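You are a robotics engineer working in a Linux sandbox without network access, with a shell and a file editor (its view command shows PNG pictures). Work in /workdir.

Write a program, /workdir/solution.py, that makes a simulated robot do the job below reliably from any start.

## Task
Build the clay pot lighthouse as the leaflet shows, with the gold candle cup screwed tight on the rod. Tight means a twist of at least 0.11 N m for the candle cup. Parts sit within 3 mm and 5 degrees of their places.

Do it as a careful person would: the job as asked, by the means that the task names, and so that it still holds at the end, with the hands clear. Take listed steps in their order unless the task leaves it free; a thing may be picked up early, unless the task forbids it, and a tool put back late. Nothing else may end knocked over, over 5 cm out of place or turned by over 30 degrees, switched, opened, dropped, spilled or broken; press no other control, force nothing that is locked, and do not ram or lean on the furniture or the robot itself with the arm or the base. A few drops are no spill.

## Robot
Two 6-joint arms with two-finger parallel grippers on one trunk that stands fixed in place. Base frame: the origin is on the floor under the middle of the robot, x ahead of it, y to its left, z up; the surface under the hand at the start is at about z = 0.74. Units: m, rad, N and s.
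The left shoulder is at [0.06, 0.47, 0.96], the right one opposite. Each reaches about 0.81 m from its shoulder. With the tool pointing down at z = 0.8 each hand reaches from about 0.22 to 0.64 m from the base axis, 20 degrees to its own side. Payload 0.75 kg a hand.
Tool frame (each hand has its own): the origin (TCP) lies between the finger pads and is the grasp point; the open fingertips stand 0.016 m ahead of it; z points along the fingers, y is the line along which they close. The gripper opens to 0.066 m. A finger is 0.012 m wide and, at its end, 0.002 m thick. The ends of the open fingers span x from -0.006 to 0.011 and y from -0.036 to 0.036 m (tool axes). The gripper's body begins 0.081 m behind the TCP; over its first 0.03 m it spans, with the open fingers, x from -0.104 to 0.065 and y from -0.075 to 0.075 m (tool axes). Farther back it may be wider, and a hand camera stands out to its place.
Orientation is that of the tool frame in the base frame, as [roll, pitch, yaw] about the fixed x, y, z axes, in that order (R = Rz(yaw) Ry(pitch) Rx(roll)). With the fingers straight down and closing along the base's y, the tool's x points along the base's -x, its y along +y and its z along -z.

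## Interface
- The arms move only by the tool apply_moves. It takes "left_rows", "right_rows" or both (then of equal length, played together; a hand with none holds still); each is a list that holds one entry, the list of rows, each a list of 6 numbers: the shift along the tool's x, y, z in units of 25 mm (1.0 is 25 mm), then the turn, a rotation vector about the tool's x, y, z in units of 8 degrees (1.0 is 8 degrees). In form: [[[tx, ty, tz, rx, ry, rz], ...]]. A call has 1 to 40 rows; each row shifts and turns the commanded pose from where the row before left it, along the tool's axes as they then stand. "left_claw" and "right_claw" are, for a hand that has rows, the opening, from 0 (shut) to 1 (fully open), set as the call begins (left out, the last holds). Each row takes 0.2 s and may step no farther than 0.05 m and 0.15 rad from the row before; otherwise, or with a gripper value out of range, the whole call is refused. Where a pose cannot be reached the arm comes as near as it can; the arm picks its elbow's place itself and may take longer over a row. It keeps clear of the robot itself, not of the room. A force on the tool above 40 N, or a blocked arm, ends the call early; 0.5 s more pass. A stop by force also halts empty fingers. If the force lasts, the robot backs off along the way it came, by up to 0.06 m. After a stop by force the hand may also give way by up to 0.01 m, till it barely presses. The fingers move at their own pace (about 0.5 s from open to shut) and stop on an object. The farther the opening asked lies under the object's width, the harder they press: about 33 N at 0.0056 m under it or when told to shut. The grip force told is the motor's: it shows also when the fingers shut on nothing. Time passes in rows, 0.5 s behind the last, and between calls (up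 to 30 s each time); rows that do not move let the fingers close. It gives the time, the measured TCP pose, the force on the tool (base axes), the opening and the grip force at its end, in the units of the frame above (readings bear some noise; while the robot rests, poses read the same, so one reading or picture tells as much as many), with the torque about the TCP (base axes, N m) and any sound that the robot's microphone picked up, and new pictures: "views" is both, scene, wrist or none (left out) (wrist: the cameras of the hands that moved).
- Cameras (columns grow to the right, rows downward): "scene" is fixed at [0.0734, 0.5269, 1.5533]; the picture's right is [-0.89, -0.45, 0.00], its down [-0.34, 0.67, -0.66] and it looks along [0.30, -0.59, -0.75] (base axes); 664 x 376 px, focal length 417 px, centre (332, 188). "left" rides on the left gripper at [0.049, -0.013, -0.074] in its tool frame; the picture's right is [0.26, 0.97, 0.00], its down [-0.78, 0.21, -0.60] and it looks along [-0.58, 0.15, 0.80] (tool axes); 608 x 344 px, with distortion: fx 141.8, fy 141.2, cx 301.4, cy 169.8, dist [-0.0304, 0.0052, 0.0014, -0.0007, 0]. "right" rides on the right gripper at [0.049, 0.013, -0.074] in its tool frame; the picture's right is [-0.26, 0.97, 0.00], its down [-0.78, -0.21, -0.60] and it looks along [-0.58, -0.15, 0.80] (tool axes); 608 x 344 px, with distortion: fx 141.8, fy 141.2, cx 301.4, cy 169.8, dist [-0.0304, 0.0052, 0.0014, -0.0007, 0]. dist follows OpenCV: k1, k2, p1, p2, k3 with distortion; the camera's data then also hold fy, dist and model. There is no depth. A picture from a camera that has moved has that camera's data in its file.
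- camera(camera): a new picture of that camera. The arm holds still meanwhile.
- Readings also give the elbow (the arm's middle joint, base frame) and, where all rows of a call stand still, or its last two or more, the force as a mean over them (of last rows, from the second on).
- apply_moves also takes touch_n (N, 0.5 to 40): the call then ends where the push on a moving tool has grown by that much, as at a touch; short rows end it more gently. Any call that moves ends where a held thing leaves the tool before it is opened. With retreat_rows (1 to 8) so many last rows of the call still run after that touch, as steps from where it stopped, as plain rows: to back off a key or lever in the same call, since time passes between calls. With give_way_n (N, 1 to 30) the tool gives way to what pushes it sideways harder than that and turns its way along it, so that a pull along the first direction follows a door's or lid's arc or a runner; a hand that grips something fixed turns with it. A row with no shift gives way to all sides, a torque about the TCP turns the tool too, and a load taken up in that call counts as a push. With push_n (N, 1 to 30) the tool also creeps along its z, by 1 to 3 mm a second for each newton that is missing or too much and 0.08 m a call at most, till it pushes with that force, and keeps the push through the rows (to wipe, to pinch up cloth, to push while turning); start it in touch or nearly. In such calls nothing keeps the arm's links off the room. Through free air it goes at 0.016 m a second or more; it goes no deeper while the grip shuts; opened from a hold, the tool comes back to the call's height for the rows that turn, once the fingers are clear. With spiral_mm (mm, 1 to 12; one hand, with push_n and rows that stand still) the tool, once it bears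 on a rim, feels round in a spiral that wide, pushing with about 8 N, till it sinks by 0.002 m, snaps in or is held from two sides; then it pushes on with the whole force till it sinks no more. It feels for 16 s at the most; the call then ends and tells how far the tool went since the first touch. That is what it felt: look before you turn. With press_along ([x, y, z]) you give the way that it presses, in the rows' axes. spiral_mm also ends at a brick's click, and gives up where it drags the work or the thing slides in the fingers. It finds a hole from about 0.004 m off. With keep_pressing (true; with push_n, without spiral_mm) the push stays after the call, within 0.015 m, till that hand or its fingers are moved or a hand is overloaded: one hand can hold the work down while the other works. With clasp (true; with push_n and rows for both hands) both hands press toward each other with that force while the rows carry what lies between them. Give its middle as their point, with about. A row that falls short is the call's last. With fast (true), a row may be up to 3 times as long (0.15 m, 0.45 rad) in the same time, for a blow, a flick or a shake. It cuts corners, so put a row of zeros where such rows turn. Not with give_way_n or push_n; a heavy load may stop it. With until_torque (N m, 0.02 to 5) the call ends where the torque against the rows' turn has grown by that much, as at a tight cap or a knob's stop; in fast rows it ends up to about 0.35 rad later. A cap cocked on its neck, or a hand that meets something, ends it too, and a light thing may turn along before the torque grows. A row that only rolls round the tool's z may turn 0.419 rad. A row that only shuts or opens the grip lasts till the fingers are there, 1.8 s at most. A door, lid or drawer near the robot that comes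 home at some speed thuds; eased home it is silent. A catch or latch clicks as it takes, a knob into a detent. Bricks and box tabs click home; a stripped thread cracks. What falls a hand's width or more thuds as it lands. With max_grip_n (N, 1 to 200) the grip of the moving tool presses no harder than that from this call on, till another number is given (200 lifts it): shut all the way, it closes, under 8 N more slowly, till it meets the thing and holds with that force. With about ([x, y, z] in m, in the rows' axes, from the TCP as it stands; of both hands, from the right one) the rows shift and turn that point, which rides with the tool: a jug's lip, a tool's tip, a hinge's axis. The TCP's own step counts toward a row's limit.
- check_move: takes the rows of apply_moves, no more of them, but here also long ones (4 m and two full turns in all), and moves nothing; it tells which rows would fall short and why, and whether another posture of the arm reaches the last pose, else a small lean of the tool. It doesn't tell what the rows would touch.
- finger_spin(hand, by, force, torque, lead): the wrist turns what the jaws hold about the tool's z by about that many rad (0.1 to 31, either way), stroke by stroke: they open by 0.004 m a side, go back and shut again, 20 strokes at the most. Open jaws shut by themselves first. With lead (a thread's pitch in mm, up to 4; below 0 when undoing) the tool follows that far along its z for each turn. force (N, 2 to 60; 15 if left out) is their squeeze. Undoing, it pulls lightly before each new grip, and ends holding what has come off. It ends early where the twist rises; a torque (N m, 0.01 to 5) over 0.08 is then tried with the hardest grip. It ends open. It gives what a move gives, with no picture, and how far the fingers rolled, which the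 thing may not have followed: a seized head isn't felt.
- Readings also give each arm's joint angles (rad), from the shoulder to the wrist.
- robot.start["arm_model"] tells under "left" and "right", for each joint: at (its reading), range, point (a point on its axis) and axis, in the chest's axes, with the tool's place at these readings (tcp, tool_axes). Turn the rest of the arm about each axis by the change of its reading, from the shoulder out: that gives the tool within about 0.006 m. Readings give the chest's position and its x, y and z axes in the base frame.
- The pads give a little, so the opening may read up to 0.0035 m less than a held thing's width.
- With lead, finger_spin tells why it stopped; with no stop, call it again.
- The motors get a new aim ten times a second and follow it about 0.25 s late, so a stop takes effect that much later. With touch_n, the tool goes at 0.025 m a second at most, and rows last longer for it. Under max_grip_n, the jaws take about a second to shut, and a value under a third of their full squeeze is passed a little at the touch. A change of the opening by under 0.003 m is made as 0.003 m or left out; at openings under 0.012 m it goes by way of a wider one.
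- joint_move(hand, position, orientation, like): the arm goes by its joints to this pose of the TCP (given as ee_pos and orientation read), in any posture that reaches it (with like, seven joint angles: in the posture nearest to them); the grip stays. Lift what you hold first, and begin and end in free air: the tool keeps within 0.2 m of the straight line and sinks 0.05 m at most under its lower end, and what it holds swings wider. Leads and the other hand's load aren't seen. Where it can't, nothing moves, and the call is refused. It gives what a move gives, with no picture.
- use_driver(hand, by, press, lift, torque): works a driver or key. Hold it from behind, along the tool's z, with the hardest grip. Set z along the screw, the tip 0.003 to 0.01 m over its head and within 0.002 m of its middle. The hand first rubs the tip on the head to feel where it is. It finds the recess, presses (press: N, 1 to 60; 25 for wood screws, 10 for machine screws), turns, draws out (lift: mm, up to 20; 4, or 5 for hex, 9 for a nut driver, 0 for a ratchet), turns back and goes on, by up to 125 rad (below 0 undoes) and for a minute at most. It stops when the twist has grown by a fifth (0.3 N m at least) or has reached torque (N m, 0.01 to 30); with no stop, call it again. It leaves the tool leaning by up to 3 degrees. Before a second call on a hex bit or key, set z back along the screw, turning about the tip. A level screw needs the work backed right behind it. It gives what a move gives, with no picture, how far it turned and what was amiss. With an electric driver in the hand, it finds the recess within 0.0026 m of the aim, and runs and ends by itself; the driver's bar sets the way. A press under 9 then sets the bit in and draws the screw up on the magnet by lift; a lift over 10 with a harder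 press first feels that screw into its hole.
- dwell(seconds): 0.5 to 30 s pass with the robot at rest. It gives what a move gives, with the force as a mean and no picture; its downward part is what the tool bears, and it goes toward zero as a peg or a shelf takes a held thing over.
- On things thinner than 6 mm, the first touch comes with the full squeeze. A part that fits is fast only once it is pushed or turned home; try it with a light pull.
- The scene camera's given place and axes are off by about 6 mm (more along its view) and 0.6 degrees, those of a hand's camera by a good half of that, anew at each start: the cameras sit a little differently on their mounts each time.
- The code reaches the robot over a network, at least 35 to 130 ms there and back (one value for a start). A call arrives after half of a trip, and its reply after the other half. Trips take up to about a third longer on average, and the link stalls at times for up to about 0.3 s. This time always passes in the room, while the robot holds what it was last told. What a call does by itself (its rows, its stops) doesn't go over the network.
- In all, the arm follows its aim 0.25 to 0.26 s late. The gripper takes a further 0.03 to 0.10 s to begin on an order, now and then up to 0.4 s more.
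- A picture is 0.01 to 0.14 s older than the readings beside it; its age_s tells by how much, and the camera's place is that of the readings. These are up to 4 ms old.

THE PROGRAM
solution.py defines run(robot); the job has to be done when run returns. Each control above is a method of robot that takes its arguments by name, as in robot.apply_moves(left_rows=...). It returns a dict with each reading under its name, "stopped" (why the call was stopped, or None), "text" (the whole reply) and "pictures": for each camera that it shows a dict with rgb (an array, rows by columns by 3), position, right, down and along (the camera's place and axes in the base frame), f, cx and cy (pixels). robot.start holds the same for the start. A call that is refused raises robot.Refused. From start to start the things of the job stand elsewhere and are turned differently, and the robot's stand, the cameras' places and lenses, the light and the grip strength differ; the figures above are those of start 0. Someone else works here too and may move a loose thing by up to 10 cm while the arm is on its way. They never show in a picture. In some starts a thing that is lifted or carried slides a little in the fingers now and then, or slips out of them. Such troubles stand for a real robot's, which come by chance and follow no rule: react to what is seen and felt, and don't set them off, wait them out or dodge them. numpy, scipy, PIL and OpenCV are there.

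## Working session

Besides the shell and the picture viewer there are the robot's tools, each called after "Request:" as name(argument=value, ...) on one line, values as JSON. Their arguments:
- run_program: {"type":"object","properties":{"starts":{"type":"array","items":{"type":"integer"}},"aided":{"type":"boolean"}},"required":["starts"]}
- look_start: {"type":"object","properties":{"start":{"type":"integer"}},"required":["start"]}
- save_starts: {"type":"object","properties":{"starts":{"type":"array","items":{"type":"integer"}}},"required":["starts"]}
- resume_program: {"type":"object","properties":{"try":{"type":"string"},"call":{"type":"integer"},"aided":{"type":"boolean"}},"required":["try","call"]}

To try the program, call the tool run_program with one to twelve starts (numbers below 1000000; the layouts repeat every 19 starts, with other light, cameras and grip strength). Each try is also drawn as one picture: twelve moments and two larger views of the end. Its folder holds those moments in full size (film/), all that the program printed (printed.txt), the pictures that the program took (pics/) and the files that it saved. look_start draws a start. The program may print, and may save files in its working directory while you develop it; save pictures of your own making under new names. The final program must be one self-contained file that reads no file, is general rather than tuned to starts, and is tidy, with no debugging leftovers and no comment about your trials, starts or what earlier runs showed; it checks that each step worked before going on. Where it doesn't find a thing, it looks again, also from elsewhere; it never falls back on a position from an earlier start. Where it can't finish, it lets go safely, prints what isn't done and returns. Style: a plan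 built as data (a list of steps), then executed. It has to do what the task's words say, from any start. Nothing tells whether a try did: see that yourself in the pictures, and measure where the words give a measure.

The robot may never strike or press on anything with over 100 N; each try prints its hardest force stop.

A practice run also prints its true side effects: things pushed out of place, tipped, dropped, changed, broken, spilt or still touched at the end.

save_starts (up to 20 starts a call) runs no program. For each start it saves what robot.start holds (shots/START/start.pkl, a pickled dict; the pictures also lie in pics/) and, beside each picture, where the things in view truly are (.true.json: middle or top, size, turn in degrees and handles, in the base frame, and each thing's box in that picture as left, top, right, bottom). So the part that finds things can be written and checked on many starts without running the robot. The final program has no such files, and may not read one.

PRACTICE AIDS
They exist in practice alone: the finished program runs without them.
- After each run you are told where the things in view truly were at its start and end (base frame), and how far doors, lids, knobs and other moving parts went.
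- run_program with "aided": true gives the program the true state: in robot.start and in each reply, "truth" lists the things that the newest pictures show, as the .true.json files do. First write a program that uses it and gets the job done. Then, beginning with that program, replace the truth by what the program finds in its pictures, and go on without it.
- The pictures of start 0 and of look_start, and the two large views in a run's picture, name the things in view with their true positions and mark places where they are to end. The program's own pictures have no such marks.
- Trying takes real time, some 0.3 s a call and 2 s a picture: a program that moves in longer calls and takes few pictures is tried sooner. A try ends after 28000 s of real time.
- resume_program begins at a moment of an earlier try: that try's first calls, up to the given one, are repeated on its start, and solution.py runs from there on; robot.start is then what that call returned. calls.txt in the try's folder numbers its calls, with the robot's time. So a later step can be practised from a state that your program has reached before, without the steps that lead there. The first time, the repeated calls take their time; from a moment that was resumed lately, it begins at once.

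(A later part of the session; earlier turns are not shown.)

```bash
cd /workdir && ls -la . src dev runs tmp 2>/dev/null | head -150 && wc -l src/*.py dev/*.py
```

```text
.:
total 96
drwxr-xr-x 10 agent agent  4096 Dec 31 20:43 .
drwxr-xr-x 22 root  root   4096 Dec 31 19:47 ..
drwxr-xr-x  2 agent agent  4096 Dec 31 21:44 __pycache__
drwxr-xr-x  2 agent agent  4096 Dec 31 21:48 dev
-rw-r--r--  1 agent agent   745 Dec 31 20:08 montage.py
drwxr-xr-x  2 agent agent  4096 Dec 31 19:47 pics
drwxr-xr-x 32 agent agent  4096 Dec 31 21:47 runs
drwxr-xr-x 40 agent agent  4096 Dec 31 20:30 shots
-rw-r--r--  1 agent agent 50447 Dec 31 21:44 solution.py
drwxr-xr-x  2 agent agent  4096 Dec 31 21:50 src
drwxr-xr-x  3 agent agent  4096 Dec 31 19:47 start0
drwxr-xr-x  3 agent agent  4096 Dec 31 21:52 tmp

dev:
total 160
drwxr-xr-x  2 agent agent 4096 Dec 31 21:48 .
drwxr-xr-x 10 agent agent 4096 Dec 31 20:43 ..
-rw-r--r--  1 agent agent 5200 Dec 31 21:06 bundle.py
-rw-r--r--  1 agent agent 3293 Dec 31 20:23 cal0.py
-rw-r--r--  1 agent agent 4547 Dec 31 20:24 cal1.py
-rw-r--r--  1 agent agent  972 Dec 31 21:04 crop.py
-rw-r--r--  1 agent agent  980 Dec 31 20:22 crops.py
-rw-r--r--  1 agent agent  858 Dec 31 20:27 fing0.py
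-rw-r--r--  1 agent agent 3916 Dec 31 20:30 fing1.py
-rw-r--r--  1 agent agent 1793 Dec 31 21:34 fric.py
-rw-r--r--  1 agent agent 2203 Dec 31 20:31 kin1.py
-rw-r--r--  1 agent agent  640 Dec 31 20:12 kinfit.py
-rw-r--r--  1 agent agent 1206 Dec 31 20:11 leaf.py
-rw-r--r--  1 agent agent 2021 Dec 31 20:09 lib0.py
-rw-r--r--  1 agent agent 4408 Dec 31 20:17 lib1.py
-rw-r--r--  1 agent agent  129 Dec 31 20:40 load.py
-rwxr-xr-x  1 agent agent  155 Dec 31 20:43 mk.sh
-rw-r--r--  1 agent agent 1594 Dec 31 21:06 mkset.py
-rw-r--r--  1 agent agent 1182 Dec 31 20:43 mock.py
-rw-r--r--  1 agent agent  636 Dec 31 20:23 prof0.py
-rw-r--r--  1 agent agent  969 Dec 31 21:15 quant.py
-rw-r--r--  1 agent agent 1408 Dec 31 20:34 replay0.py
-rw-r--r--  1 agent agent  363 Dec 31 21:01 seed.py
-rw-r--r--  1 agent agent  769 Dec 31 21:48 sv.py
-rw-r--r--  1 agent agent  281 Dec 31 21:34 truth.py
-rw-r--r--  1 agent agent 4785 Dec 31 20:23 vis0.py
-rw-r--r--  1 agent agent 4854 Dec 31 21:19 x1.py
-rw-r--r--  1 agent agent 2135 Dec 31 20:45 x1a.py
-rw-r--r--  1 agent agent 2020 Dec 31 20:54 x1b.py
-rw-r--r--  1 agent agent 2702 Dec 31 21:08 x1c.py
-rw-r--r--  1 agent agent 1277 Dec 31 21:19 x1d.py
-rw-r--r--  1 agent agent  828 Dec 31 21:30 x1e.py
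-rw-r--r--  1 agent agent 1603 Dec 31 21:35 x1f.py
-rw-r--r--  1 agent agent  407 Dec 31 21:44 x2.py
-rw-r--r--  1 agent agent 1895 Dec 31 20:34 x_common.py

runs:
total 128
drwxr-xr-x 32 agent agent 4096 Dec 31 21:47 .
drwxr-xr-x 10 agent agent 4096 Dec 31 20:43 ..
drwxr-xr-x  3 agent agent 4096 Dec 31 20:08 002_start1
drwxr-xr-x  4 agent agent 4096 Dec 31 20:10 003_start0
drwxr-xr-x  4 agent agent 4096 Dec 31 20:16 004_start2
drwxr-xr-x  4 agent agent 4096 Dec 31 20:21 005_start2
drwxr-xr-x  4 agent agent 4096 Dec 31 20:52 007_start2
drwxr-xr-x  4 agent agent 4096 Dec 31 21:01 008_start2
drwxr-xr-x  4 agent agent 4096 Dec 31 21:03 009_start2
drwxr-xr-x  4 agent agent 4096 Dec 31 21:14 010_start2
drwxr-xr-x  4 agent agent 4096 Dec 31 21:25 011_start2
drwxr-xr-x  4 agent agent 4096 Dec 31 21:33 012_start2
drwxr-xr-x  4 agent agent 4096 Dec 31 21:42 013_start2
drwxr-xr-x  4 agent agent 4096 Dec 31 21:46 014_start0
drwxr-xr-x  4 agent agent 4096 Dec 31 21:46 014_start1
drwxr-xr-x  4 agent agent 4096 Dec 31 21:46 014_start10
drwxr-xr-x  4 agent agent 4096 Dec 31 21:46 014_start11
drwxr-xr-x  4 agent agent 4096 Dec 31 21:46 014_start2
drwxr-xr-x  4 agent agent 4096 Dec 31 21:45 014_start3
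drwxr-xr-x  4 agent agent 4096 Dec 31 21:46 014_start4
drwxr-xr-x  4 agent agent 4096 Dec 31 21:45 014_start5
drwxr-xr-x  4 agent agent 4096 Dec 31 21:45 014_start6
drwxr-xr-x  4 agent agent 4096 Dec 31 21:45 014_start7
drwxr-xr-x  4 agent agent 4096 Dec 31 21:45 014_start8
drwxr-xr-x  4 agent agent 4096 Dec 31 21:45 014_start9
drwxr-xr-x  4 agent agent 4096 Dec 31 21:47 015_start12
drwxr-xr-x  4 agent agent 4096 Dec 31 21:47 015_start13
drwxr-xr-x  4 agent agent 4096 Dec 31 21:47 015_start14
drwxr-xr-x  4 agent agent 4096 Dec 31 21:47 015_start15
drwxr-xr-x  4 agent agent 4096 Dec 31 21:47 015_start16
drwxr-xr-x  4 agent agent 4096 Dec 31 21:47 015_start17
drwxr-xr-x  4 agent agent 4096 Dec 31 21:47 015_start18

src:
total 80
drwxr-xr-x  2 agent agent  4096 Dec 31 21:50 .
drwxr-xr-x 10 agent agent  4096 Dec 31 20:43 ..
-rw-r--r--  1 agent agent  2702 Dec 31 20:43 a_geom.py
-rw-r--r--  1 agent agent  5913 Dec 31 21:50 b_parts.py
-rw-r--r--  1 agent agent  6361 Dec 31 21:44 c_arm.py
-rw-r--r--  1 agent agent 12622 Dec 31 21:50 d_view.py
-rw-r--r--  1 agent agent  8212 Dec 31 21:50 e_map.py
-rw-r--r--  1 agent agent  6853 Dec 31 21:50 e_search.py
-rw-r--r--  1 agent agent  4646 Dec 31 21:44 f_move.py
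-rw-r--r--  1 agent agent  6088 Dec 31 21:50 g_room.py

tmp:
total 181104
drwxr-xr-x  3 agent agent     4096 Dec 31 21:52 .
drwxr-xr-x 10 agent agent     4096 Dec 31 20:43 ..
-rw-r--r--  1 agent agent  2166723 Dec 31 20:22 c0.png
-rw-r--r--  1 agent agent  1521862 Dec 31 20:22 c1.png
-rw-r--r--  1 agent agent    11836 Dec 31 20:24 cams.pkl
-rw-r--r--  1 agent agent    11836 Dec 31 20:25 cams1.pkl
-rw-r--r--  1 agent agent 14028452 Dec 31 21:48 cols.pkl
-rw-r--r--  1 agent agent    26046 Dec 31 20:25 err1.pkl
-rw-r--r--  1 agent agent   699182 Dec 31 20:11 leaf0.png
-rw-r--r--  1 agent agent   756008 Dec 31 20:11 leaf1.png
-rw-r--r--  1 agent agent   861398 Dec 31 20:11 leaf2.png
-rw-r--r--  1 agent agent   847268 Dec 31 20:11 leaf3.png
-rw-r--r--  1 agent agent   842378 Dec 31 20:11 leaf4.png
-rw-r--r--  1 agent agent   811248 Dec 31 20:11 leaf5.png
-rw-r--r--  1 agent agent   801712 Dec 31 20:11 leaf6.png
-rw-r--r--  1 agent agent   796418 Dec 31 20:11 leaf7.png
-rw-r--r--  1 agent agent   898832 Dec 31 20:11 leafs.png
-rw-r--r--  1 agent agent  2305760 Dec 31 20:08 m0.png
-rw-r--r--  1 agent agent  2452605 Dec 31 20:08 m1.png
-rw-r--r--  1 agent agent  2454829 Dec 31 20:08 m2.png
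-rw-r--r--  1 agent agent   452990 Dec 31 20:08 m3.png
drwxr-xr-x  2 agent agent     4096 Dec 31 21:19 mock
-rw-r--r--  1 agent agent      639 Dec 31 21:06 mod.py
-rw-r--r--  1 agent agent     6517 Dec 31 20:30 mounts.pkl
-rw-r--r--  1 agent agent   107598 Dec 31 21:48 o.png
-rw-r--r--  1 agent agent   923536 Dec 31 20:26 o2.png
-rw-r--r--  1 agent agent    52739 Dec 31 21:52 res.pkl
-rw-r--r--  1 agent agent     1718 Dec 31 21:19 seed.py
-rw-r--r--  1 agent agent 47872292 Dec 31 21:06 set_005.pkl
-rw-r--r--  1 agent agent 59110769 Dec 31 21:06 set_007_start2.pkl
-rw-r--r--  1 agent agent 24304509 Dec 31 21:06 set_009_start2.pkl
-rw-r--r--  1 agent agent  2252344 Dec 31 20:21 v_base.png
-rw-r--r--  1 agent agent  2179084 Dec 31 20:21 v_blue.png
-rw-r--r--  1 agent agent  2094243 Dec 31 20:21 v_candle.png
-rw-r--r--  1 agent agent  2266220 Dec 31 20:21 v_cup.png
-rw-r--r--  1 agent agent  2600298 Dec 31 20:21 v_red.png
-rw-r--r--  1 agent agent  2135124 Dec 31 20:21 v_roof.png
-rw-r--r--  1 agent agent  2177698 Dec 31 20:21 v_saucer.png
-rw-r--r--  1 agent agent  2366659 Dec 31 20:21 v_tube.png
-rw-r--r--  1 agent agent  2170197 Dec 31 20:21 v_white.png
   107 src/a_geom.py
   108 src/b_parts.py
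   127 src/c_arm.py
   242 src/d_view.py
   187 src/e_map.py
   135 src/e_search.py
    99 src/f_move.py
   123 src/g_room.py
    66 dev/bundle.py
    69 dev/cal0.py
    70 dev/cal1.py
    13 dev/crop.py
    20 dev/crops.py
    16 dev/fing0.py
    70 dev/fing1.py
    34 dev/fric.py
    41 dev/kin1.py
    14 dev/kinfit.py
    23 dev/leaf.py
    42 dev/lib0.py
    80 dev/lib1.py
     2 dev/load.py
    26 dev/mkset.py
    25 dev/mock.py
    10 dev/prof0.py
    18 dev/quant.py
    29 dev/replay0.py
     9 dev/seed.py
    18 dev/sv.py
     8 dev/truth.py
    79 dev/vis0.py
    73 dev/x1.py
    34 dev/x1a.py
    31 dev/x1b.py
    43 dev/x1c.py
    21 dev/x1d.py
    13 dev/x1e.py
    28 dev/x1f.py
    11 dev/x2.py
    29 dev/x_common.py
  2193 total
```

```bash
cd /workdir && cat src/a_geom.py src/b_parts.py src/c_arm.py
```

```text
"""Builds the clay pot lighthouse with two arms and their hand cameras."""
import itertools
from dataclasses import dataclass, field

import cv2
import numpy as np
from scipy.sparse.csgraph import dijkstra
from scipy.spatial.distance import cdist
from scipy.spatial.transform import Rotation

MM = 1e-3
DEG = np.pi / 180
UP = np.array([0.0, 0.0, 1.0])


# ---------------------------------------------------------------- geometry

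def unit(v):
    return v / np.maximum(np.linalg.norm(v, axis=-1, keepdims=True), 1e-12)


def length(v):
    return float(np.linalg.norm(v))


def rot(w):
    return cv2.Rodrigues(np.asarray(w, float))[0]


def rotvec(R):
    return Rotation.from_matrix(R).as_rotvec()


def rot_y(a):
    c, s = np.cos(a), np.sin(a)
    return np.array([[c, 0, s], [0, 1, 0], [-s, 0, c]])


def rot_z(a):
    c, s = np.cos(a), np.sin(a)
    return np.array([[c, -s, 0], [s, c, 0], [0, 0, 1]])


def skew(v):
    return np.array([[0, -v[2], v[1]], [v[2], 0, -v[0]], [-v[1], v[0], 0]])


def angle(a, b):
    return float(np.arccos(np.clip(unit(a) @ unit(b), -1, 1)))


def swing(a, b):
    """The shortest rotation that turns direction a into direction b."""
    return rot(unit(np.cross(a, b)) * angle(a, b))


def across(axis):
    """Two unit vectors square to the axis and to each other."""
    u = unit(np.cross(axis, [0, 1.0, 0] if abs(axis[1]) < 0.9 else [1.0, 0, 0]))
    return u, np.cross(axis, u)


def heading(azimuth):
    return np.array([np.cos(azimuth), np.sin(azimuth), 0.0])


def tool_axes(azimuth, lean):
    """Tool pointing down, leaning ahead along the azimuth, its camera trailing."""
    return rot_z(azimuth) @ rot_y(-lean) @ np.diag([-1.0, 1.0, -1.0])


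@dataclass
class Pose:
    p: np.ndarray
    R: np.ndarray

    def __call__(self, points):
        return np.asarray(points) @ self.R.T + self.p

    def __matmul__(self, other):
        return Pose(self(other.p), self.R @ other.R)

    def inverse(self):
        return Pose(-self.R.T @ self.p, self.R.T)

    def shifted(self, d):
        return Pose(self.p + d, self.R)

    def nudged(self, twist):
        return Pose(self.p + twist[:3], rot(twist[3:6]) @ self.R)

    def to(self, other):
        """The twist that leads from this pose to the other."""
        return np.r_[other.p - self.p, rotvec(other.R @ self.R.T)]

    @property
    def axis(self):
        return self.R[:, 2]


def upright(p, axis=UP):
    return Pose(np.array(p, float), swing(UP, axis) if axis @ UP > -0.999 else rot_y(np.pi))


def carry_over(lever):
    """Turns a twist about one point into the same twist about a point that lever away."""
    return np.block([[np.eye(3), -skew(lever)], [np.zeros((3, 3)), np.eye(3)]])


# ---------------------------------------------------------------- the parts

def circles(rings, count):
    return np.array([r * heading(a) + z * UP for r, z in rings for a in np.arange(count) * 2 * np.pi / count])


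class Shape:
    """A solid of revolution, given by its profile (radius, height) in mm. Its plain corners
    show no edge; its posts (radius, from, to) are cylinders that enclose it."""

    def __init__(self, paint, profile, plain=(), posts=None):
        self.paint = paint
        self.profile = np.array(profile, float) * MM
        self.radius, self.height = self.profile.max(0)
        self.posts = np.array(posts) * MM if posts else [(self.radius, 0, self.height)]
        self.hull = circles([(radius, z) for radius, *ends in self.posts for z in ends], 12)
        self.rings = [i for i, (r, _) in enumerate(profile)
                      if r > 0 and i not in plain and profile.index(profile[i]) == i]
        # The corners of the convex body without a thin rod, and the tilts at which it can lie on a side.
        solid = np.array([point for point in profile if point[0] > 3.2], np.float32)
        corners = cv2.convexHull(solid)[:, 0] * MM
        self.body = circles(corners, 20)
        self.side_tilts = [np.arctan2(dz, dr) for dr, dz in np.roll(corners, -1, 0) - corners if dz > 6 * MM]

    def hides(self, pose, points, eye, skin=0.4 * MM):
        """Which of the lines from the points to the eye run through the surface."""
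        far = np.linalg.norm(eye - points, axis=1)[:, None]
        way, start = (eye - points) / far, points - pose.p
        z, dz = (start @ pose.axis)[:, None], (way @ pose.axis)[:, None]
        ss = (start * start).sum(1)[:, None] - z * z
        sw = (start * way).sum(1)[:, None] - z * dz
        ww = 1 - dz * dz
        (r0, z0), (r1, z1) = self.profile[:-1].T, self.profile[1:].T
        flat = abs(z1 - z0) < 1e-5
        t = (z0[flat] - z) / np.where(abs(dz) < 1e-9, 1e-9, dz)
        rr = ss + 2 * t * sw + t * t * ww
        hit = ((t > skin) & (t < far) & ((rr - r0[flat] ** 2) * (rr - r1[flat] ** 2) < 0)).any(1)
        r0, z0, r1, z1 = r0[~flat], z0[~flat], r1[~flat], z1[~flat]
        slope = (r1 - r0) / (z1 - z0)
        r = r0 + slope * (z - z0)
        a, b, c = ww - (slope * dz) ** 2, sw - r * slope * dz, ss - r * r
        a = np.where(abs(a) < 1e-9, 1e-9, a)
        disc = b * b - a * c
        for sign in (-1, 1):
            t = (sign * np.sqrt(np.maximum(disc, 0)) - b) / a
            h = z + t * dz
            hit |= ((disc > 1e-9 * abs(a)) & (t > skin) & (t < far) & ((h - z0) * (h - z1) < 0)).any(1)
        return hit

    def outline(self, pose, eye, step):
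        """Points and tangents of the rings and side lines that show from the eye,
        and for each the side on which it borders the background (0: on neither)."""
        axis, e = pose.axis, eye - pose.p
        ez = e @ axis
        off = max(length(e - ez * axis), 1e-6)
        u = unit(e - ez * axis) if off > 1e-5 else across(axis)[0]
        v = np.cross(axis, u)
        points, tangents = [], []
        for r, z in self.profile[self.rings]:
            n = int(np.clip(2 * np.pi * r / step, 8, 140))
            a = (np.arange(n)[:, None] + 0.5) * 2 * np.pi / n
            points.append(pose.p + z * axis + r * (np.cos(a) * u + np.sin(a) * v))
            tangents.append(np.cos(a) * v - np.sin(a) * u)
        for (r0, z0), (r1, z1) in zip(self.profile[:-1], self.profile[1:]):
            if z1 - z0 < 1.5 * MM:
                continue
            slope = (r1 - r0) / (z1 - z0)
            c = (r0 + slope * (ez - z0)) / off
            if abs(c) < 0.98:
                n = int(np.clip((z1 - z0) * off / length(e) / step, 1, 50))
                t = (np.arange(n)[:, None] + 0.5) / n
                for sign in (1, -1):
                    out = c * u + sign * np.sqrt(1 - c * c) * v
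                    points.append(pose.p + (z0 + t * (z1 - z0)) * axis + (r0 + t * (r1 - r0)) * out)
                    tangents.append(np.tile(unit(axis + slope * out), (n, 1)))
        points, tangents = np.vstack(points), np.vstack(tangents)
        shown = ~self.hides(pose, points, eye)
        points, tangents = points[shown], tangents[shown]
        ray = unit(points - eye)
        side = unit(np.cross(ray, tangents)) * 0.2 * step
        behind = points + 0.2 * ray
        covered = self.hides(pose, np.vstack([behind + side, behind - side]), eye).reshape(2, -1)
        return points, tangents, covered[1].astype(int) - covered[0].astype(int)


def pot(paint, foot, collar, shoulder, top, height):
    return Shape(paint, [(0, 0), (foot, 0), (collar, 11.3), (shoulder, 11.3), (top, height), (4, height),
                         (4, height - 3), (0, height - 3)], plain=(3, 6))


SHAPES = {
    "base": Shape("white", [(0, 0), (59.3, 0), (57.4, 19), (2.95, 19), (2.95, 161.7), (0, 161.7)], plain=(3,),
                  posts=[(60, 0, 20), (6, 20, 162)]),
    "red": pot("red", 32.4, 32.8, 31.4, 22.7, 56.1),
    "white": pot("white", 28.8, 29.4, 26.7, 19.3, 48),
    "blue": pot("blue", 25.5, 25.9, 23.3, 16, 40.2),
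    "saucer": Shape("dark", [(3.5, 0), (29.9, 0), (29.9, 11.7), (28, 11.7), (28, 3), (3.5, 3), (3.5, 0)],
                    plain=(0, 3, 4)),
    "cup": Shape("yellow", [(0, 0), (12, 0), (12, 13), (21.45, 13), (21.45, 23.3), (20.1, 23.3), (20.1, 15), (0, 15)],
                 plain=(2, 5, 6)),
    "candle": Shape("white", [(0, 0), (19, 0), (19, 16.8), (2.1, 16.8), (4.1, 20.9), (3.9, 26.8), (0, 33.3)],
                    plain=(3, 4, 5), posts=[(19, 0, 17), (4, 17, 33)]),
    "tube": Shape("yellow", [(23.4, 0), (25.45, 0), (25.45, 61.2), (23.4, 61.2), (23.4, 0)], plain=(0, 3)),
    "roof": Shape("dark", [(0, 0), (20, 0), (20, 9.8), (30.2, 9.8), (4.2, 26.2), (8.5, 28.2), (8.5, 38.2), (4.5, 42),
                           (0, 42)], plain=(2, 4, 7), posts=[(30, 0, 14), (20, 14, 21), (9, 21, 42)]),
}


# ---------------------------------------------------------------- the arms

ELBOW_OFFSET, UPPER_ARM, FOREARM, HAND = 0.0596, 0.3, 0.3, 0.2
JOINT_LOW = np.array([-3.0, -1.7, 0.36, -1.6, 0.28, -2.95])
JOINT_HIGH = np.array([3.0, 1.18, 2.95, 1.6, 2.12, 2.95])
JOINT_PACE = np.array([1.5, 1.5, 1.2, 1, 1, 0.8])
FULL_OPENING = 0.066
# How far the arm may differ from its readings: joint zeros, place and tilt of the
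# shoulder, place and tilt of the tool, sag of shoulder, elbow and wrist.
FLAW_SIGMA = np.array([0.02, 0.015, 0.02, 0.05, 0.035, 0.04, 0.004, 0.004, 0.003, 0.006, 0.006,
                       0.001, 0.001, 0.001, 0.004, 0.004, 0.01, 0.01, 0.01])
# Straight edges of a finger: (x, outward from the pad, z) of both ends, in the tool's frame.
FINGER_EDGES = np.array([[(-1.61, 0.14, 15), (-23.91, 6.19, -48)], [(-1.5, 0, 16.17), (7.5, 0, 16.6)],
                         [(8.76, 2.88, 15), (16.52, 18.05, -22)]]) * MM
FINGER_HULLS = [np.array(h) * MM for h in (
    [(-2, 0, 16.5), (8.5, 0, 16.5), (-2, 2.5, 16.5), (8.5, 2.5, 16.5),
     (-27, 6, -56), (26, 6, -56), (-27, 32, -56), (24, 32, -56)],
    [(-27, 6, -52), (-27, 34, -52), (24, 5, -38), (24, 28, -38), (34, 6, -52), (34, 32, -52),
     (34, 6, -60), (34, 34, -60), (-27, 6, -81), (-27, 36, -81), (24, 6, -81), (24, 36, -81)])]
HAND_HULLS = [np.array(list(itertools.product(*box))) * MM for box in (
    [(-104, 65), (-75, 75), (-81, -125)], [(-40, 60), (-40, 40), (-125, -240)])]


class Halt(Exception):
    """A step cannot go on as it is."""


def read_pose(reply, name):
    return Pose(np.array(reply[name + "_ee_pos"], float),
                Rotation.from_euler("xyz", reply[name + "_orientation"]).as_matrix())


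def joint_line(start, end, step):
    n = int(np.max(abs(end - start) * JOINT_PACE) / step) + 1
    return [start + (end - start) * (k + 1) / n for k in range(n)]


class Arm:
    """Kinematics of one arm, as read and as calibrated, and what it was last told."""

    def __init__(self, name, start):
        self.name = name
        self.sign = 1 if name == "right" else -1
        self.shoulder = np.array(start["chest position"]) + start["arm_model"][name]["point"][1]
        self.flaws = np.zeros(len(FLAW_SIGMA))
        self.aim = read_pose(start, name)
        self.learnt = {1: np.zeros(6), -1: np.zeros(6)}
        self.take(start)
        self.mount = self.aim.inverse() @ camera_pose(start["pictures"][name])

    def take(self, reply):
        self.q = self.inverse(read_pose(reply, self.name))
        self.width = reply[self.name + "_width"]
        self.grip = reply[self.name + "_grasp_force"]
        self.moment = np.array(reply[self.name + "_moment"])

    def lag(self, q, way):
        """By how much each joint trails its command while it goes that way (0: while it is relaxed)."""
        upper, fore, hand = np.sin([q[1] + 0.2, q[1] + q[2], q[1] + q[2] + q[4]])
        reach = (upper + fore) / 2 + hand / 6
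        droop = np.array([0, 0.025 - 0.049 * reach, 0, 0, -0.02 * hand, 0])
        friction = np.array([0.003, 0.013 + 0.009 * reach, 0.011, 0.004, 0.005, 0.004])
        return droop + way * friction + ((1 + way) * self.learnt[1] + (1 - way) * self.learnt[-1]) / 2

    def chain(self, q):
        """Elbow, wrist and tool as the motors tell them."""
        R = rot_z(self.sign * q[0]) @ rot_y(q[1])
        elbow = self.shoulder + R @ [ELBOW_OFFSET, 0, UPPER_ARM]
        R = R @ rot_y(q[2])
        wrist = elbow + FOREARM * R[:, 2]
        R = R @ rot_z(self.sign * q[3]) @ rot_y(q[4]) @ rot_z(self.sign * q[5])
        return elbow, wrist, Pose(wrist + HAND * R[:, 2], R)

    def forward(self, q):
        return self.chain(q)[2]

    def inverse(self, pose):
        """Joint angles for a pose as read; beyond reach, those of the stretched arm."""
        w = pose.p - HAND * pose.axis - self.shoulder
        upper, kink = np.hypot(ELBOW_OFFSET, UPPER_ARM), np.arctan2(ELBOW_OFFSET, UPPER_ARM)
        bend = np.arccos(np.clip((w @ w - upper ** 2 - FOREARM ** 2) / (2 * upper * FOREARM), -1, 1))
        pan = np.arctan2(w[1], w[0])
        lift = (np.arctan2(np.hypot(w[0], w[1]), w[2]) - kink
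                - np.arctan2(FOREARM * np.sin(bend), upper + FOREARM * np.cos(bend)))
        M = (rot_z(pan) @ rot_y(lift + bend + kink)).T @ pose.R
        return np.array([self.sign * pan, lift, bend + kink, self.sign * np.arctan2(M[1, 2], M[0, 2]),
                         np.arccos(np.clip(M[2, 2], -1, 1)), self.sign * np.arctan2(M[2, 1], -M[2, 0])])

    def true_pose(self, q=None, flaws=None):
        """Where the tool is at these readings, by the calibration."""
        q = self.q if q is None else q
        f = self.flaws if flaws is None else flaws
        fore = q[1] + q[2]
        sag = f[16:19] * np.sin([q[1], fore, fore + q[4]])
        tool = self.forward(q + f[:6] + [0, sag[0], sag[1], 0, sag[2], 0])
        tilt = rot([f[9], f[10], 0])
        stand = Pose(self.shoulder + f[6:9] - tilt @ self.shoulder, tilt)
        return stand @ tool @ Pose(f[11:14], rot([f[14], f[15], 0]))

    def flaw_jacobian(self, q=None):
        here = self.true_pose(q)
        return np.array([here.to(self.true_pose(q, self.flaws + d)) / 1e-5
                         for d in np.eye(len(self.flaws)) * 1e-5]).T

    def solve(self, pose):
        """The readings at which the tool truly has this pose, or None."""
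        q = self.inverse(pose) - self.flaws[:6]
        for _ in range(4):
            q = q + self.inverse(pose) - self.inverse(self.true_pose(q))
        fits = np.all((q > JOINT_LOW) & (q < JOINT_HIGH))
        return q if fits and length(self.true_pose(q).p - pose.p) < 0.2 * MM else None

    def bearing(self, p):
        return float(np.arctan2(p[1] - self.shoulder[1], p[0] - self.shoulder[0]))

    def finger_hulls(self, width=None):
        half = [0, (self.width if width is None else width) / 2, 0]
        return [(hull + half) * [1, side, 1] for side in (1, -1) for hull in FINGER_HULLS]

    def body_hulls(self):
        """Corners of boxes around the hand and the links, in the base frame."""
        elbow, wrist, _ = self.chain(self.q)
        cube = np.array(list(itertools.product((-0.04, 0.04), repeat=3)))
        links = [np.vstack([a + cube, b + cube]) for a, b in ((self.shoulder, elbow), (elbow, wrist))]
        return [self.true_pose()(hull) for hull in HAND_HULLS] + links
```

```bash
cd /workdir && cat src/d_view.py src/e_map.py
```

```text
# ---------------------------------------------------------------- pictures

USUAL_SWELL = np.array([-0.28, 0, 0])


def camera_pose(picture):
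    u, _, v = np.linalg.svd(np.array([picture["right"], picture["down"], picture["along"]], float).T)
    return Pose(np.array(picture["position"], float), u @ v)


class View:
    """A picture with its lens, its camera's pose and a mask of what the hands cover."""

    def __init__(self, picture, pose=None):
        self.pose = camera_pose(picture) if pose is None else pose
        self.raw = np.asarray(picture["rgb"], np.float32)
        self.image = cv2.GaussianBlur(255 * (self.raw / 255) ** 1.7, (0, 0), 0.6)
        self.focal = np.array([picture["f"], picture.get("fy", picture["f"])], float)
        self.centre = np.array([picture["cx"], picture["cy"]], float)
        self.dist = np.array(picture.get("dist", np.zeros(5)), float)
        self.mask = np.zeros(self.raw.shape[:2], np.uint8)
        colour = cv2.GaussianBlur(self.raw, (0, 0), 0.7) + 10
        self.level = colour[..., 1] - 10
        self.redness, self.blueness = np.log(colour[..., 0] / colour[..., 1]), np.log(colour[..., 2] / colour[..., 1])

    def painted(self, paint):
        """Masks of the pixels of one colour, from a lenient reading of it to a strict one."""
        red, blue, level = self.redness, self.blueness, self.level
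        grey = (red > -0.17) & (red < 0.25) & (blue < 0.14)
        return {"red": lambda: [(red > t) & (blue > -0.45) for t in (0.3, 0.55)],
                "blue": lambda: [blue > t for t in (0.06, 0.18)],
                "yellow": lambda: [(blue < -t) & (red < 0.5) for t in (0.24, 0.34, 0.48, 0.75)],
                "white": lambda: [grey & (level > 130) & (blue > -t) for t in (0.24, 0.17, 0.12, 0.08, 0.04)],
                "dark": lambda: [grey & (blue > -0.25) & (level < t) for t in (190, 150, 115)],
                "green": lambda: [(red < -0.17) & (blue < 0.02)]}[paint]()

    def silhouette(self, points):
        """The mask of the convex body with these corners."""
        mask = np.zeros_like(self.mask)
        if self.depth(points).min() > 0.01:
            cv2.fillConvexPoly(mask, cv2.convexHull(np.round(self.project(points) * 8).astype(np.int32)), 1, shift=3)
        return mask

    def depth(self, points):
        return (points - self.pose.p) @ self.pose.axis

    def project(self, points):
        local = (points - self.pose.p) @ self.pose.R
        xy = local[..., :2] / np.maximum(local[..., 2:], 1e-4)
        xy /= np.maximum(np.linalg.norm(xy, axis=-1, keepdims=True) / 4, 1)
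        x, y = xy[..., 0], xy[..., 1]
        k1, k2, p1, p2, k3 = self.dist
        rr = x * x + y * y
        gain = 1 + rr * (k1 + rr * (k2 + rr * k3))
        return np.stack([x * gain + 2 * p1 * x * y + p2 * (rr + 2 * x * x),
                         y * gain + 2 * p2 * x * y + p1 * (rr + 2 * y * y)], -1) * self.focal + self.centre

    def rays(self, pixels):
        lens = np.array([[self.focal[0], 0, self.centre[0]], [0, self.focal[1], self.centre[1]], [0, 0, 1]])
        xy = cv2.undistortPoints(np.asarray(pixels, float).reshape(-1, 1, 2), lens, self.dist)[:, 0]
        return unit(np.c_[xy, np.ones(len(xy))]) @ self.pose.R.T

    def pixel_size(self, point):
        """Metres that a pixel spans at a point."""
        return max(self.depth(point), 0.5 * length(point - self.pose.p)) / self.focal[0]

    def cover(self, corners, margin=2):
        """Masks the convex body with these corners."""
        pairs = np.array(list(itertools.combinations(corners, 2)))
        points = (pairs[:, :1] + np.linspace(0, 1, 9)[:, None] * (pairs[:, 1:] - pairs[:, :1])).reshape(-1, 3)
        points = points[self.depth(points) > 4 * MM]
        if len(points) > 2:
            hull = cv2.convexHull(np.round(self.project(points)).astype(np.int32))
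            cv2.fillConvexPoly(self.mask, hull, 1)
            cv2.polylines(self.mask, [hull], True, 1, 2 * margin + 1)

    def clear(self, pixels):
        rows, cols = self.mask.shape
        x, y = pixels[..., 0], pixels[..., 1]
        inside = (x > 2) & (x < cols - 3) & (y > 2) & (y < rows - 3)
        return inside & (self.mask[np.clip(y + 0.5, 0, rows - 1).astype(int),
                                   np.clip(x + 0.5, 0, cols - 1).astype(int)] == 0)

    def sample(self, pixels, image=None):
        grid = pixels.reshape(len(pixels), -1, 2).astype(np.float32)
        values = cv2.remap(self.image if image is None else image, grid, None, cv2.INTER_LINEAR,
                           borderMode=cv2.BORDER_REPLICATE)
        return values.reshape(*pixels.shape[:-1], -1)

    def edge_frames(self, points, tangents):
        """Pixels and normals of edge points, and how far a shift of each moves it along its normal."""
        steps = np.concatenate([tangents[None], np.tile(np.eye(3)[:, None], (1, len(points), 1))]) * 1e-5
        pixels = self.project(points)
        moved = (self.project(points + steps) - pixels) / 1e-5
        normals = unit(moved[0])[:, ::-1] * [-1, 1]
        return pixels, normals, (moved[1:] * normals).sum(2).T

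    def edges_near(self, pixels, normals, reach):
        """Offsets and contrasts of the edges that cross each normal within reach pixels."""
        s = np.arange(-reach - 1, reach + 1.01, 0.5)
        along = normals[:, ::-1] * [1, -1]
        grid = (pixels[:, None, None] + s[:, None, None] * normals[:, None, None]
                + np.array([-1.3, 0, 1.3])[:, None] * along[:, None, None])
        colour = self.sample(grid).mean(2)
        change = colour[:, 2:] - colour[:, :-2]
        g = np.linalg.norm(change - 0.5 * change.mean(2, keepdims=True), axis=2)
        before, mid, after = g[:, :-2], g[:, 1:-1], g[:, 2:]
        offsets = s[2:-2] + 0.25 * (before - after) / np.minimum(before - 2 * mid + after, -1e-6)
        peak = (mid >= before) & (mid > after)
        return np.where(peak, offsets, 0), np.where(peak, mid, 0)


def align(rows, offsets, contrast, weight, info, pull, widths):
    """Fits linear rows to the edges found, under a Gaussian prior, narrowing the tolerance.
    Gives the step, and each row's matched offset and share."""
    x = np.zeros(rows.shape[1])
    strength = contrast ** 2 / (contrast ** 2 + 6.0 ** 2) * np.sqrt(contrast / (contrast.max(1, keepdims=True) + 1e-6))
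    for width in widths:
        odds = strength * np.exp(-0.5 * ((offsets - (rows @ x)[:, None]) / width) ** 2)
        total = odds.sum(1) + 1e-9
        target = (odds * offsets).sum(1) / total
        share = total / (total + 0.12)
        w = weight * share / max(width, 0.5) ** 2
        x = np.linalg.solve(rows.T @ (rows * w[:, None]) + info, rows.T @ (w * target) + pull)
    return x, target, share


@dataclass
class Sighting:
    """What one picture tells about the pose of one thing; support is the share of its rim that
    met an edge, detail how closely all its lines did."""
    pose: Pose
    info: np.ndarray
    pull: np.ndarray
    support: float
    detail: float


def visible_outline(view, shape, pose, blockers, spacing=2.0):
    middle = pose([0, 0, shape.height / 2])
    points, tangents, side = shape.outline(pose, view.pose.p, spacing * view.pixel_size(middle))
    keep = view.clear(view.project(points)) & (view.depth(points) > 0.02)
    for other, other_pose in blockers:
        if keep.any():
            keep[keep] = ~other.hides(other_pose, points[keep], view.pose.p)
    return points[keep], tangents[keep], side[keep]


def fit_outline(view, shape, start, prior, cov, blockers, reaches=(5, 3, 2, 2)):
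    """Lays a shape's outline on the picture's edges. The last three unknowns take up
    the blur's swelling and a common shift of the edges."""
    pose, extra = start, USUAL_SWELL
    info = np.zeros((9, 9))
    info[:6, :6], info[6:, 6:] = np.linalg.inv(cov), np.diag([0.15 ** -2, 0.1 ** -2, 0.1 ** -2])
    for reach in reaches:
        points, tangents, side = visible_outline(view, shape, pose, blockers)
        if np.count_nonzero(side) < 10:
            return None
        pixels, normals, gain = view.edge_frames(points, tangents)
        offsets, contrast = view.edges_near(pixels, normals, reach)
        rows = np.c_[gain, np.cross(points - pose.p, gain), side, normals]
        offsets = offsets - (rows[:, 6:] @ extra)[:, None]
        weight = np.where(side == 0, 0.4, 1.0)
        widths = np.geomspace(reach / 2, max(reach / 5, 0.5), 4)
        x, target, share = align(rows, offsets, contrast, weight, info,
                                 info @ np.r_[pose.to(prior), USUAL_SWELL - extra], widths)
        pose, extra = pose.nudged(x), extra + x[6:]
    error = target - rows @ x
    w = weight * share / 0.5 ** 2
    H, g = rows.T @ (rows * w[:, None]), rows.T @ (w * error)
    H[6:, 6:] += info[6:, 6:]
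    g[6:] += info[6:, 6:] @ (USUAL_SWELL - extra)
    drop = H[:6, 6:] @ np.linalg.inv(H[6:, 6:])
    met = (share > 0.6) & (abs(error) < 0.8)
    return Sighting(pose, H[:6, :6] - drop @ H[6:, :6], g[:6] - drop @ g[6:], met[side != 0].mean(),
                    np.mean(share * np.exp(-2 * error ** 2)))


def best_shift(view, shape, pose, cov, blockers):
    """Slides the outline over the picture, as far as the pose is in doubt, to where it meets most edges."""
    points, tangents, side = visible_outline(view, shape, pose, blockers, 3.0)
    if np.count_nonzero(side) < 8:
        return pose
    middle = points.mean(0)
    axes = np.array(across(unit(middle - view.pose.p)))
    lateral = axes @ carry_over(middle - pose.p)[:3]
    spread = lateral @ cov @ lateral.T
    size = view.pixel_size(middle)
    span = min(3 * np.sqrt(np.linalg.eigvalsh(spread)[1]), 24 * size)
    if span < 2.5 * size:
        return pose
    ticks = np.linspace(-span, span, 2 * int(span / size / 1.5) + 3)
    grid = np.stack(np.meshgrid(ticks, ticks), -1).reshape(-1, 2)
    _, normals, _ = view.edge_frames(points, tangents)
    pixels = view.project(points + (grid @ axes)[:, None])
    along = normals[:, ::-1] * [1, -1]
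    cross, parallel = (np.linalg.norm(view.sample(pixels + 1.5 * d) - view.sample(pixels - 1.5 * d), axis=2)
                       for d in (normals, along))
    score = np.where(view.clear(pixels), (cross - parallel) / (cross + parallel + 20), 0.15)
    score = np.average(score, axis=1, weights=np.where(side == 0, 0.4, 1.0))
    doubt = ((grid @ np.linalg.inv(spread)) * grid).sum(1)
    return pose.shifted(grid[np.argmax(score - 0.008 * doubt)] @ axes)


def calibrate_mount(arm, pictures):
    """Finds the camera's true place on the hand from the edges of the open fingers."""
    share = [(i, (k + 0.5) / n) for i, n in enumerate((24, 4, 16)) for k in range(n)]
    one = np.array([FINGER_EDGES[i, 0] + t * (FINGER_EDGES[i, 1] - FINGER_EDGES[i, 0]) for i, t in share])
    ways = unit(np.array([FINGER_EDGES[i, 1] - FINGER_EDGES[i, 0] for i, _ in share]))
    mirror = np.array([1, -1, 1])
    one = one + [0, arm.width / 2, 0]
    points, tangents = np.vstack([one, one * mirror]), np.vstack([ways, ways * mirror])
    core = np.array([3 * MM, arm.width / 2 + 4 * MM, -10 * MM])
    cores = np.repeat([core, core * mirror], len(one), 0)
    weight = np.tile([3.0 if i == 1 else 1.0 for i, _ in share], 2)
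    given = arm.mount
    views = [View(picture, given) for picture in pictures]
    for view in views:
        view.image = cv2.GaussianBlur(view.raw, (0, 0), 0.6)
    pixels, normals, _ = views[0].edge_frames(points, tangents)
    normals = normals * np.sign(((pixels - views[0].project(cores)) * normals).sum(1))[:, None]
    shifts = np.stack(np.meshgrid(*[np.arange(-12, 12.1, 1.2) * MM] * 3), -1).reshape(-1, 3)
    pixels = views[0].project(points - shifts[:, None])
    score = 0
    for view in views:
        light = np.log(cv2.GaussianBlur(view.image.max(2), (0, 0), 1.0) + 20)
        step = view.sample(pixels + 1.5 * normals, light) - view.sample(pixels - 1.5 * normals, light)
        score = score + np.minimum(step[..., 0], 0.6) @ weight
    mount = given.shifted(shifts[np.argmax(score)])
    info = np.diag(np.repeat([0.004, 0.004], 3) ** -2.0)
    for reach in (4, 3, 2, 2):
        found = []
        for view in views:
            view.pose = mount
            pixels, normals, gain = view.edge_frames(points, tangents)
            found.append((-np.c_[gain, np.cross(points - mount.p, gain)], *view.edges_near(pixels, normals, reach)))
        rows, offsets, contrast = (np.vstack(column) for column in zip(*found))
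        x, _, _ = align(rows, offsets, contrast, 2.0, info, info @ mount.to(given), np.geomspace(reach / 2, 0.5, 4))
        mount = mount.nudged(x)
    arm.mount = mount


# ---------------------------------------------------------------- what is where

TABLE_TOP, BOARD_TOP = 0.740, 0.749
BOARD_HALF = np.array([0.28, 0.26])
LEAFLET_FOOT, LEAFLET_HALF, LEAFLET_TOP = 0.078, 0.21, np.array([0.271, 0, 0.265])
VIEW_SIGMA = np.array([0.4 * MM] * 3 + [0.1 * DEG] * 3)


def spread(shift, turn):
    return np.diag(np.r_[np.broadcast_to(shift, 3), np.broadcast_to(turn, 3)] ** 2.0)


@dataclass(eq=False)
class Thing:
    name: str
    slot: slice
    pose: Pose = None
    holder: Arm = None
    built: bool = False
    seen: int = 0
    missed: int = 0

    @property
    def shape(self):
        return SHAPES[self.name]

    def where(self):
        return self.holder.true_pose() @ self.pose if self.holder else self.pose

    def middle(self):
        return self.where()([0, 0, self.shape.height / 2])


class World:
    """A Kalman filter over the flaws of both arms and the poses of all parts.
    A held part's pose is kept in the frame of the hand that holds it."""

    def __init__(self, arms):
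        self.arms = arms
        self.board, self.floor_marks = None, []
        n = len(FLAW_SIGMA)
        self.slots = {arm.name: slice(i * n, (i + 1) * n) for i, arm in enumerate(arms)}
        self.things = {name: Thing(name, slice(2 * n + 6 * i, 2 * n + 6 * i + 6)) for i, name in enumerate(SHAPES)}
        self.size = 2 * n + 6 * len(SHAPES) + 6
        self.eye = slice(self.size - 6, self.size)
        self.cov = np.diag(np.r_[FLAW_SIGMA, FLAW_SIGMA, np.ones(self.size - 2 * n)] ** 2)
        for arm in arms:
            rows = np.zeros((3, self.size))
            typical = Pose(arm.shoulder + [0.33, 0.3 * arm.sign, -0.12], tool_axes(0, 0))
            rows[:, self.slots[arm.name]] = arm.flaw_jacobian(arm.inverse(typical))[:3]
            self.update(rows, np.eye(3) / (7 * MM) ** 2, np.zeros(3))

    def known(self):
        return [thing for thing in self.things.values() if thing.pose is not None]

    def reset(self, slot, cov):
        self.cov[slot, :] = self.cov[:, slot] = 0
        self.cov[slot, slot] = cov

    def put(self, thing, pose, cov, holder=None):
        thing.pose = holder.true_pose().inverse() @ pose if holder else pose
        thing.holder, thing.seen, thing.missed = holder, 0, 0
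        self.reset(thing.slot, cov)

    def loosen(self, things, shift, turn=0.0):
        """Allows for the things having moved together, turning about the first."""
        rows = np.zeros((self.size, 6))
        for thing in things:
            rows[thing.slot] = carry_over(thing.pose.p - things[0].pose.p)
        self.cov += rows @ spread(shift, turn) @ rows.T

    def update(self, rows, info, pull, view=None):
        cross = self.cov @ rows.T
        blend = np.linalg.inv(np.eye(len(info)) + info @ rows @ cross)
        x = cross @ blend @ pull
        self.cov -= cross @ blend @ info @ cross.T
        self.cov = (self.cov + self.cov.T) / 2
        before = view.arm.true_pose() @ view.arm.mount if view and view.arm else None
        for arm in self.arms:
            arm.flaws = arm.flaws + x[self.slots[arm.name]]
        for thing in self.known():
            thing.pose = thing.pose.nudged(x[thing.slot])
        if view:
            view.pose = view.pose.nudged(x[self.eye])
            if before:
                view.pose = view.pose.nudged(before.to(view.arm.true_pose() @ view.arm.mount))

    def rest(self, thing, height, sigma=0.3 * MM):
        """Tells the filter that a thing stands level at that height."""
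        rows = np.zeros((3, self.size))
        rows[:, thing.slot] = np.eye(6)[2:5]
        info = np.diag([sigma ** -2, (0.1 * DEG) ** -2, (0.1 * DEG) ** -2])
        error = np.r_[height - thing.pose.p[2], rotvec(swing(thing.pose.axis, UP))[:2]]
        self.update(rows, info, info @ error)

    def ground(self, p):
        """The height of the surface under a point, how far it lies outside the board, and which way is out."""
        local = self.board.inverse()(p)[:2]
        i = np.argmax(abs(local) - BOARD_HALF)
        beyond = abs(local[i]) - BOARD_HALF[i]
        return BOARD_TOP if beyond < 0 else TABLE_TOP, beyond, self.board.R[:, i] * np.sign(local[i])

    def on_edge(self, shape, p):
        return -0.015 < self.ground(p)[1] < shape.radius + 0.02

    def drop(self, thing):
        """Tells the filter that a thing lies on the board or the table."""
        height, edge = self.ground(thing.middle())[0], self.on_edge(thing.shape, thing.middle())
        if not edge and angle(thing.pose.axis, UP) < 12 * DEG:
            self.rest(thing, height)
        else:
            rows = np.zeros((1, self.size))
            rows[0, thing.slot][2] = 1
            error = ((TABLE_TOP + BOARD_TOP) / 2 if edge else height) - thing.pose(thing.shape.body)[:, 2].min()
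            self.update(rows, np.eye(1) / (4 * MM) ** 2, np.array([error]) / (4 * MM) ** 2)

    def open_view(self, picture, arm=None):
        view = View(picture, arm.true_pose() @ arm.mount if arm else None)
        view.arm = arm
        view.flaw_rows = {a.name: a.flaw_jacobian() for a in self.arms}
        self.reset(self.eye, np.diag(VIEW_SIGMA ** 2) if arm else spread(6 * MM, 0.6 * DEG))
        for hand in self.arms:
            tool = hand.true_pose()
            for hull in hand.finger_hulls():
                view.cover(tool(hull), 2 if hand is arm else 3)
            if hand is not arm:
                for hull in hand.body_hulls():
                    view.cover(hull)
        return view

    def relative_rows(self, view, thing):
        """How the state moves a thing against the view's camera."""
        rows = np.zeros((6, self.size))
        at = thing.where().p
        rows[:, thing.slot] = np.kron(np.eye(2), thing.holder.true_pose().R) if thing.holder else np.eye(6)
        if thing.holder is view.arm and view.arm:
            return rows
        rows[:, self.eye] = -carry_over(at - view.pose.p)
        for arm, sign in ((thing.holder, 1), (view.arm, -1)):
            if arm:
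                rows[:, self.slots[arm.name]] = sign * carry_over(at - arm.true_pose().p) @ view.flaw_rows[arm.name]
        return rows

    def seen_pose(self, view, thing):
        if thing.holder is view.arm and view.arm:
            return view.pose @ view.arm.mount.inverse() @ thing.pose
        return thing.where()

    def blockers(self, view, thing):
        way = unit(thing.middle() - view.pose.p)
        near = []
        for other in self.known():
            if other is not thing and other.name != "tube":
                room = sum(np.hypot(t.shape.radius, t.shape.height / 2) for t in (thing, other))
                if length(np.cross(other.middle() - view.pose.p, way)) < room:
                    near.append((other.shape, self.seen_pose(view, other)))
        return near

    def sight(self, view, thing):
        """Looks for a thing where it is expected. Gives the sighting, if enough of it shows."""
        pose = self.seen_pose(view, thing)
        if angle(thing.middle() - view.pose.p, view.pose.axis) > 68 * DEG:
            return None
        rows = self.relative_rows(view, thing)
        cov = rows @ self.cov @ rows.T + spread(0.4 * MM, 0.3 * DEG)
        blockers = self.blockers(view, thing)
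        start = best_shift(view, thing.shape, pose, cov, blockers)
        return fit_outline(view, thing.shape, start, pose, 2 * cov, blockers)

    def accept(self, view, thing, sighting):
        """Takes a sighting into the filter, unless it is poor or at odds with the rest."""
        if sighting is None or sighting.support < 0.55:
            return False
        rows = self.relative_rows(view, thing)
        expected = self.seen_pose(view, thing)
        found = Pose(sighting.pose.p, swing(expected.axis, sighting.pose.axis) @ expected.R)
        pull = sighting.pull + sighting.info @ expected.to(found)
        cov = rows @ self.cov @ rows.T
        step = np.linalg.solve(np.linalg.inv(cov) + sighting.info, pull)
        sighting.surprise = float(step @ np.linalg.solve(cov, step))
        if sighting.surprise > 30:
            return False
        self.update(rows, sighting.info, pull, view)
        thing.seen, thing.missed = thing.seen + 1, 0
        return True
```

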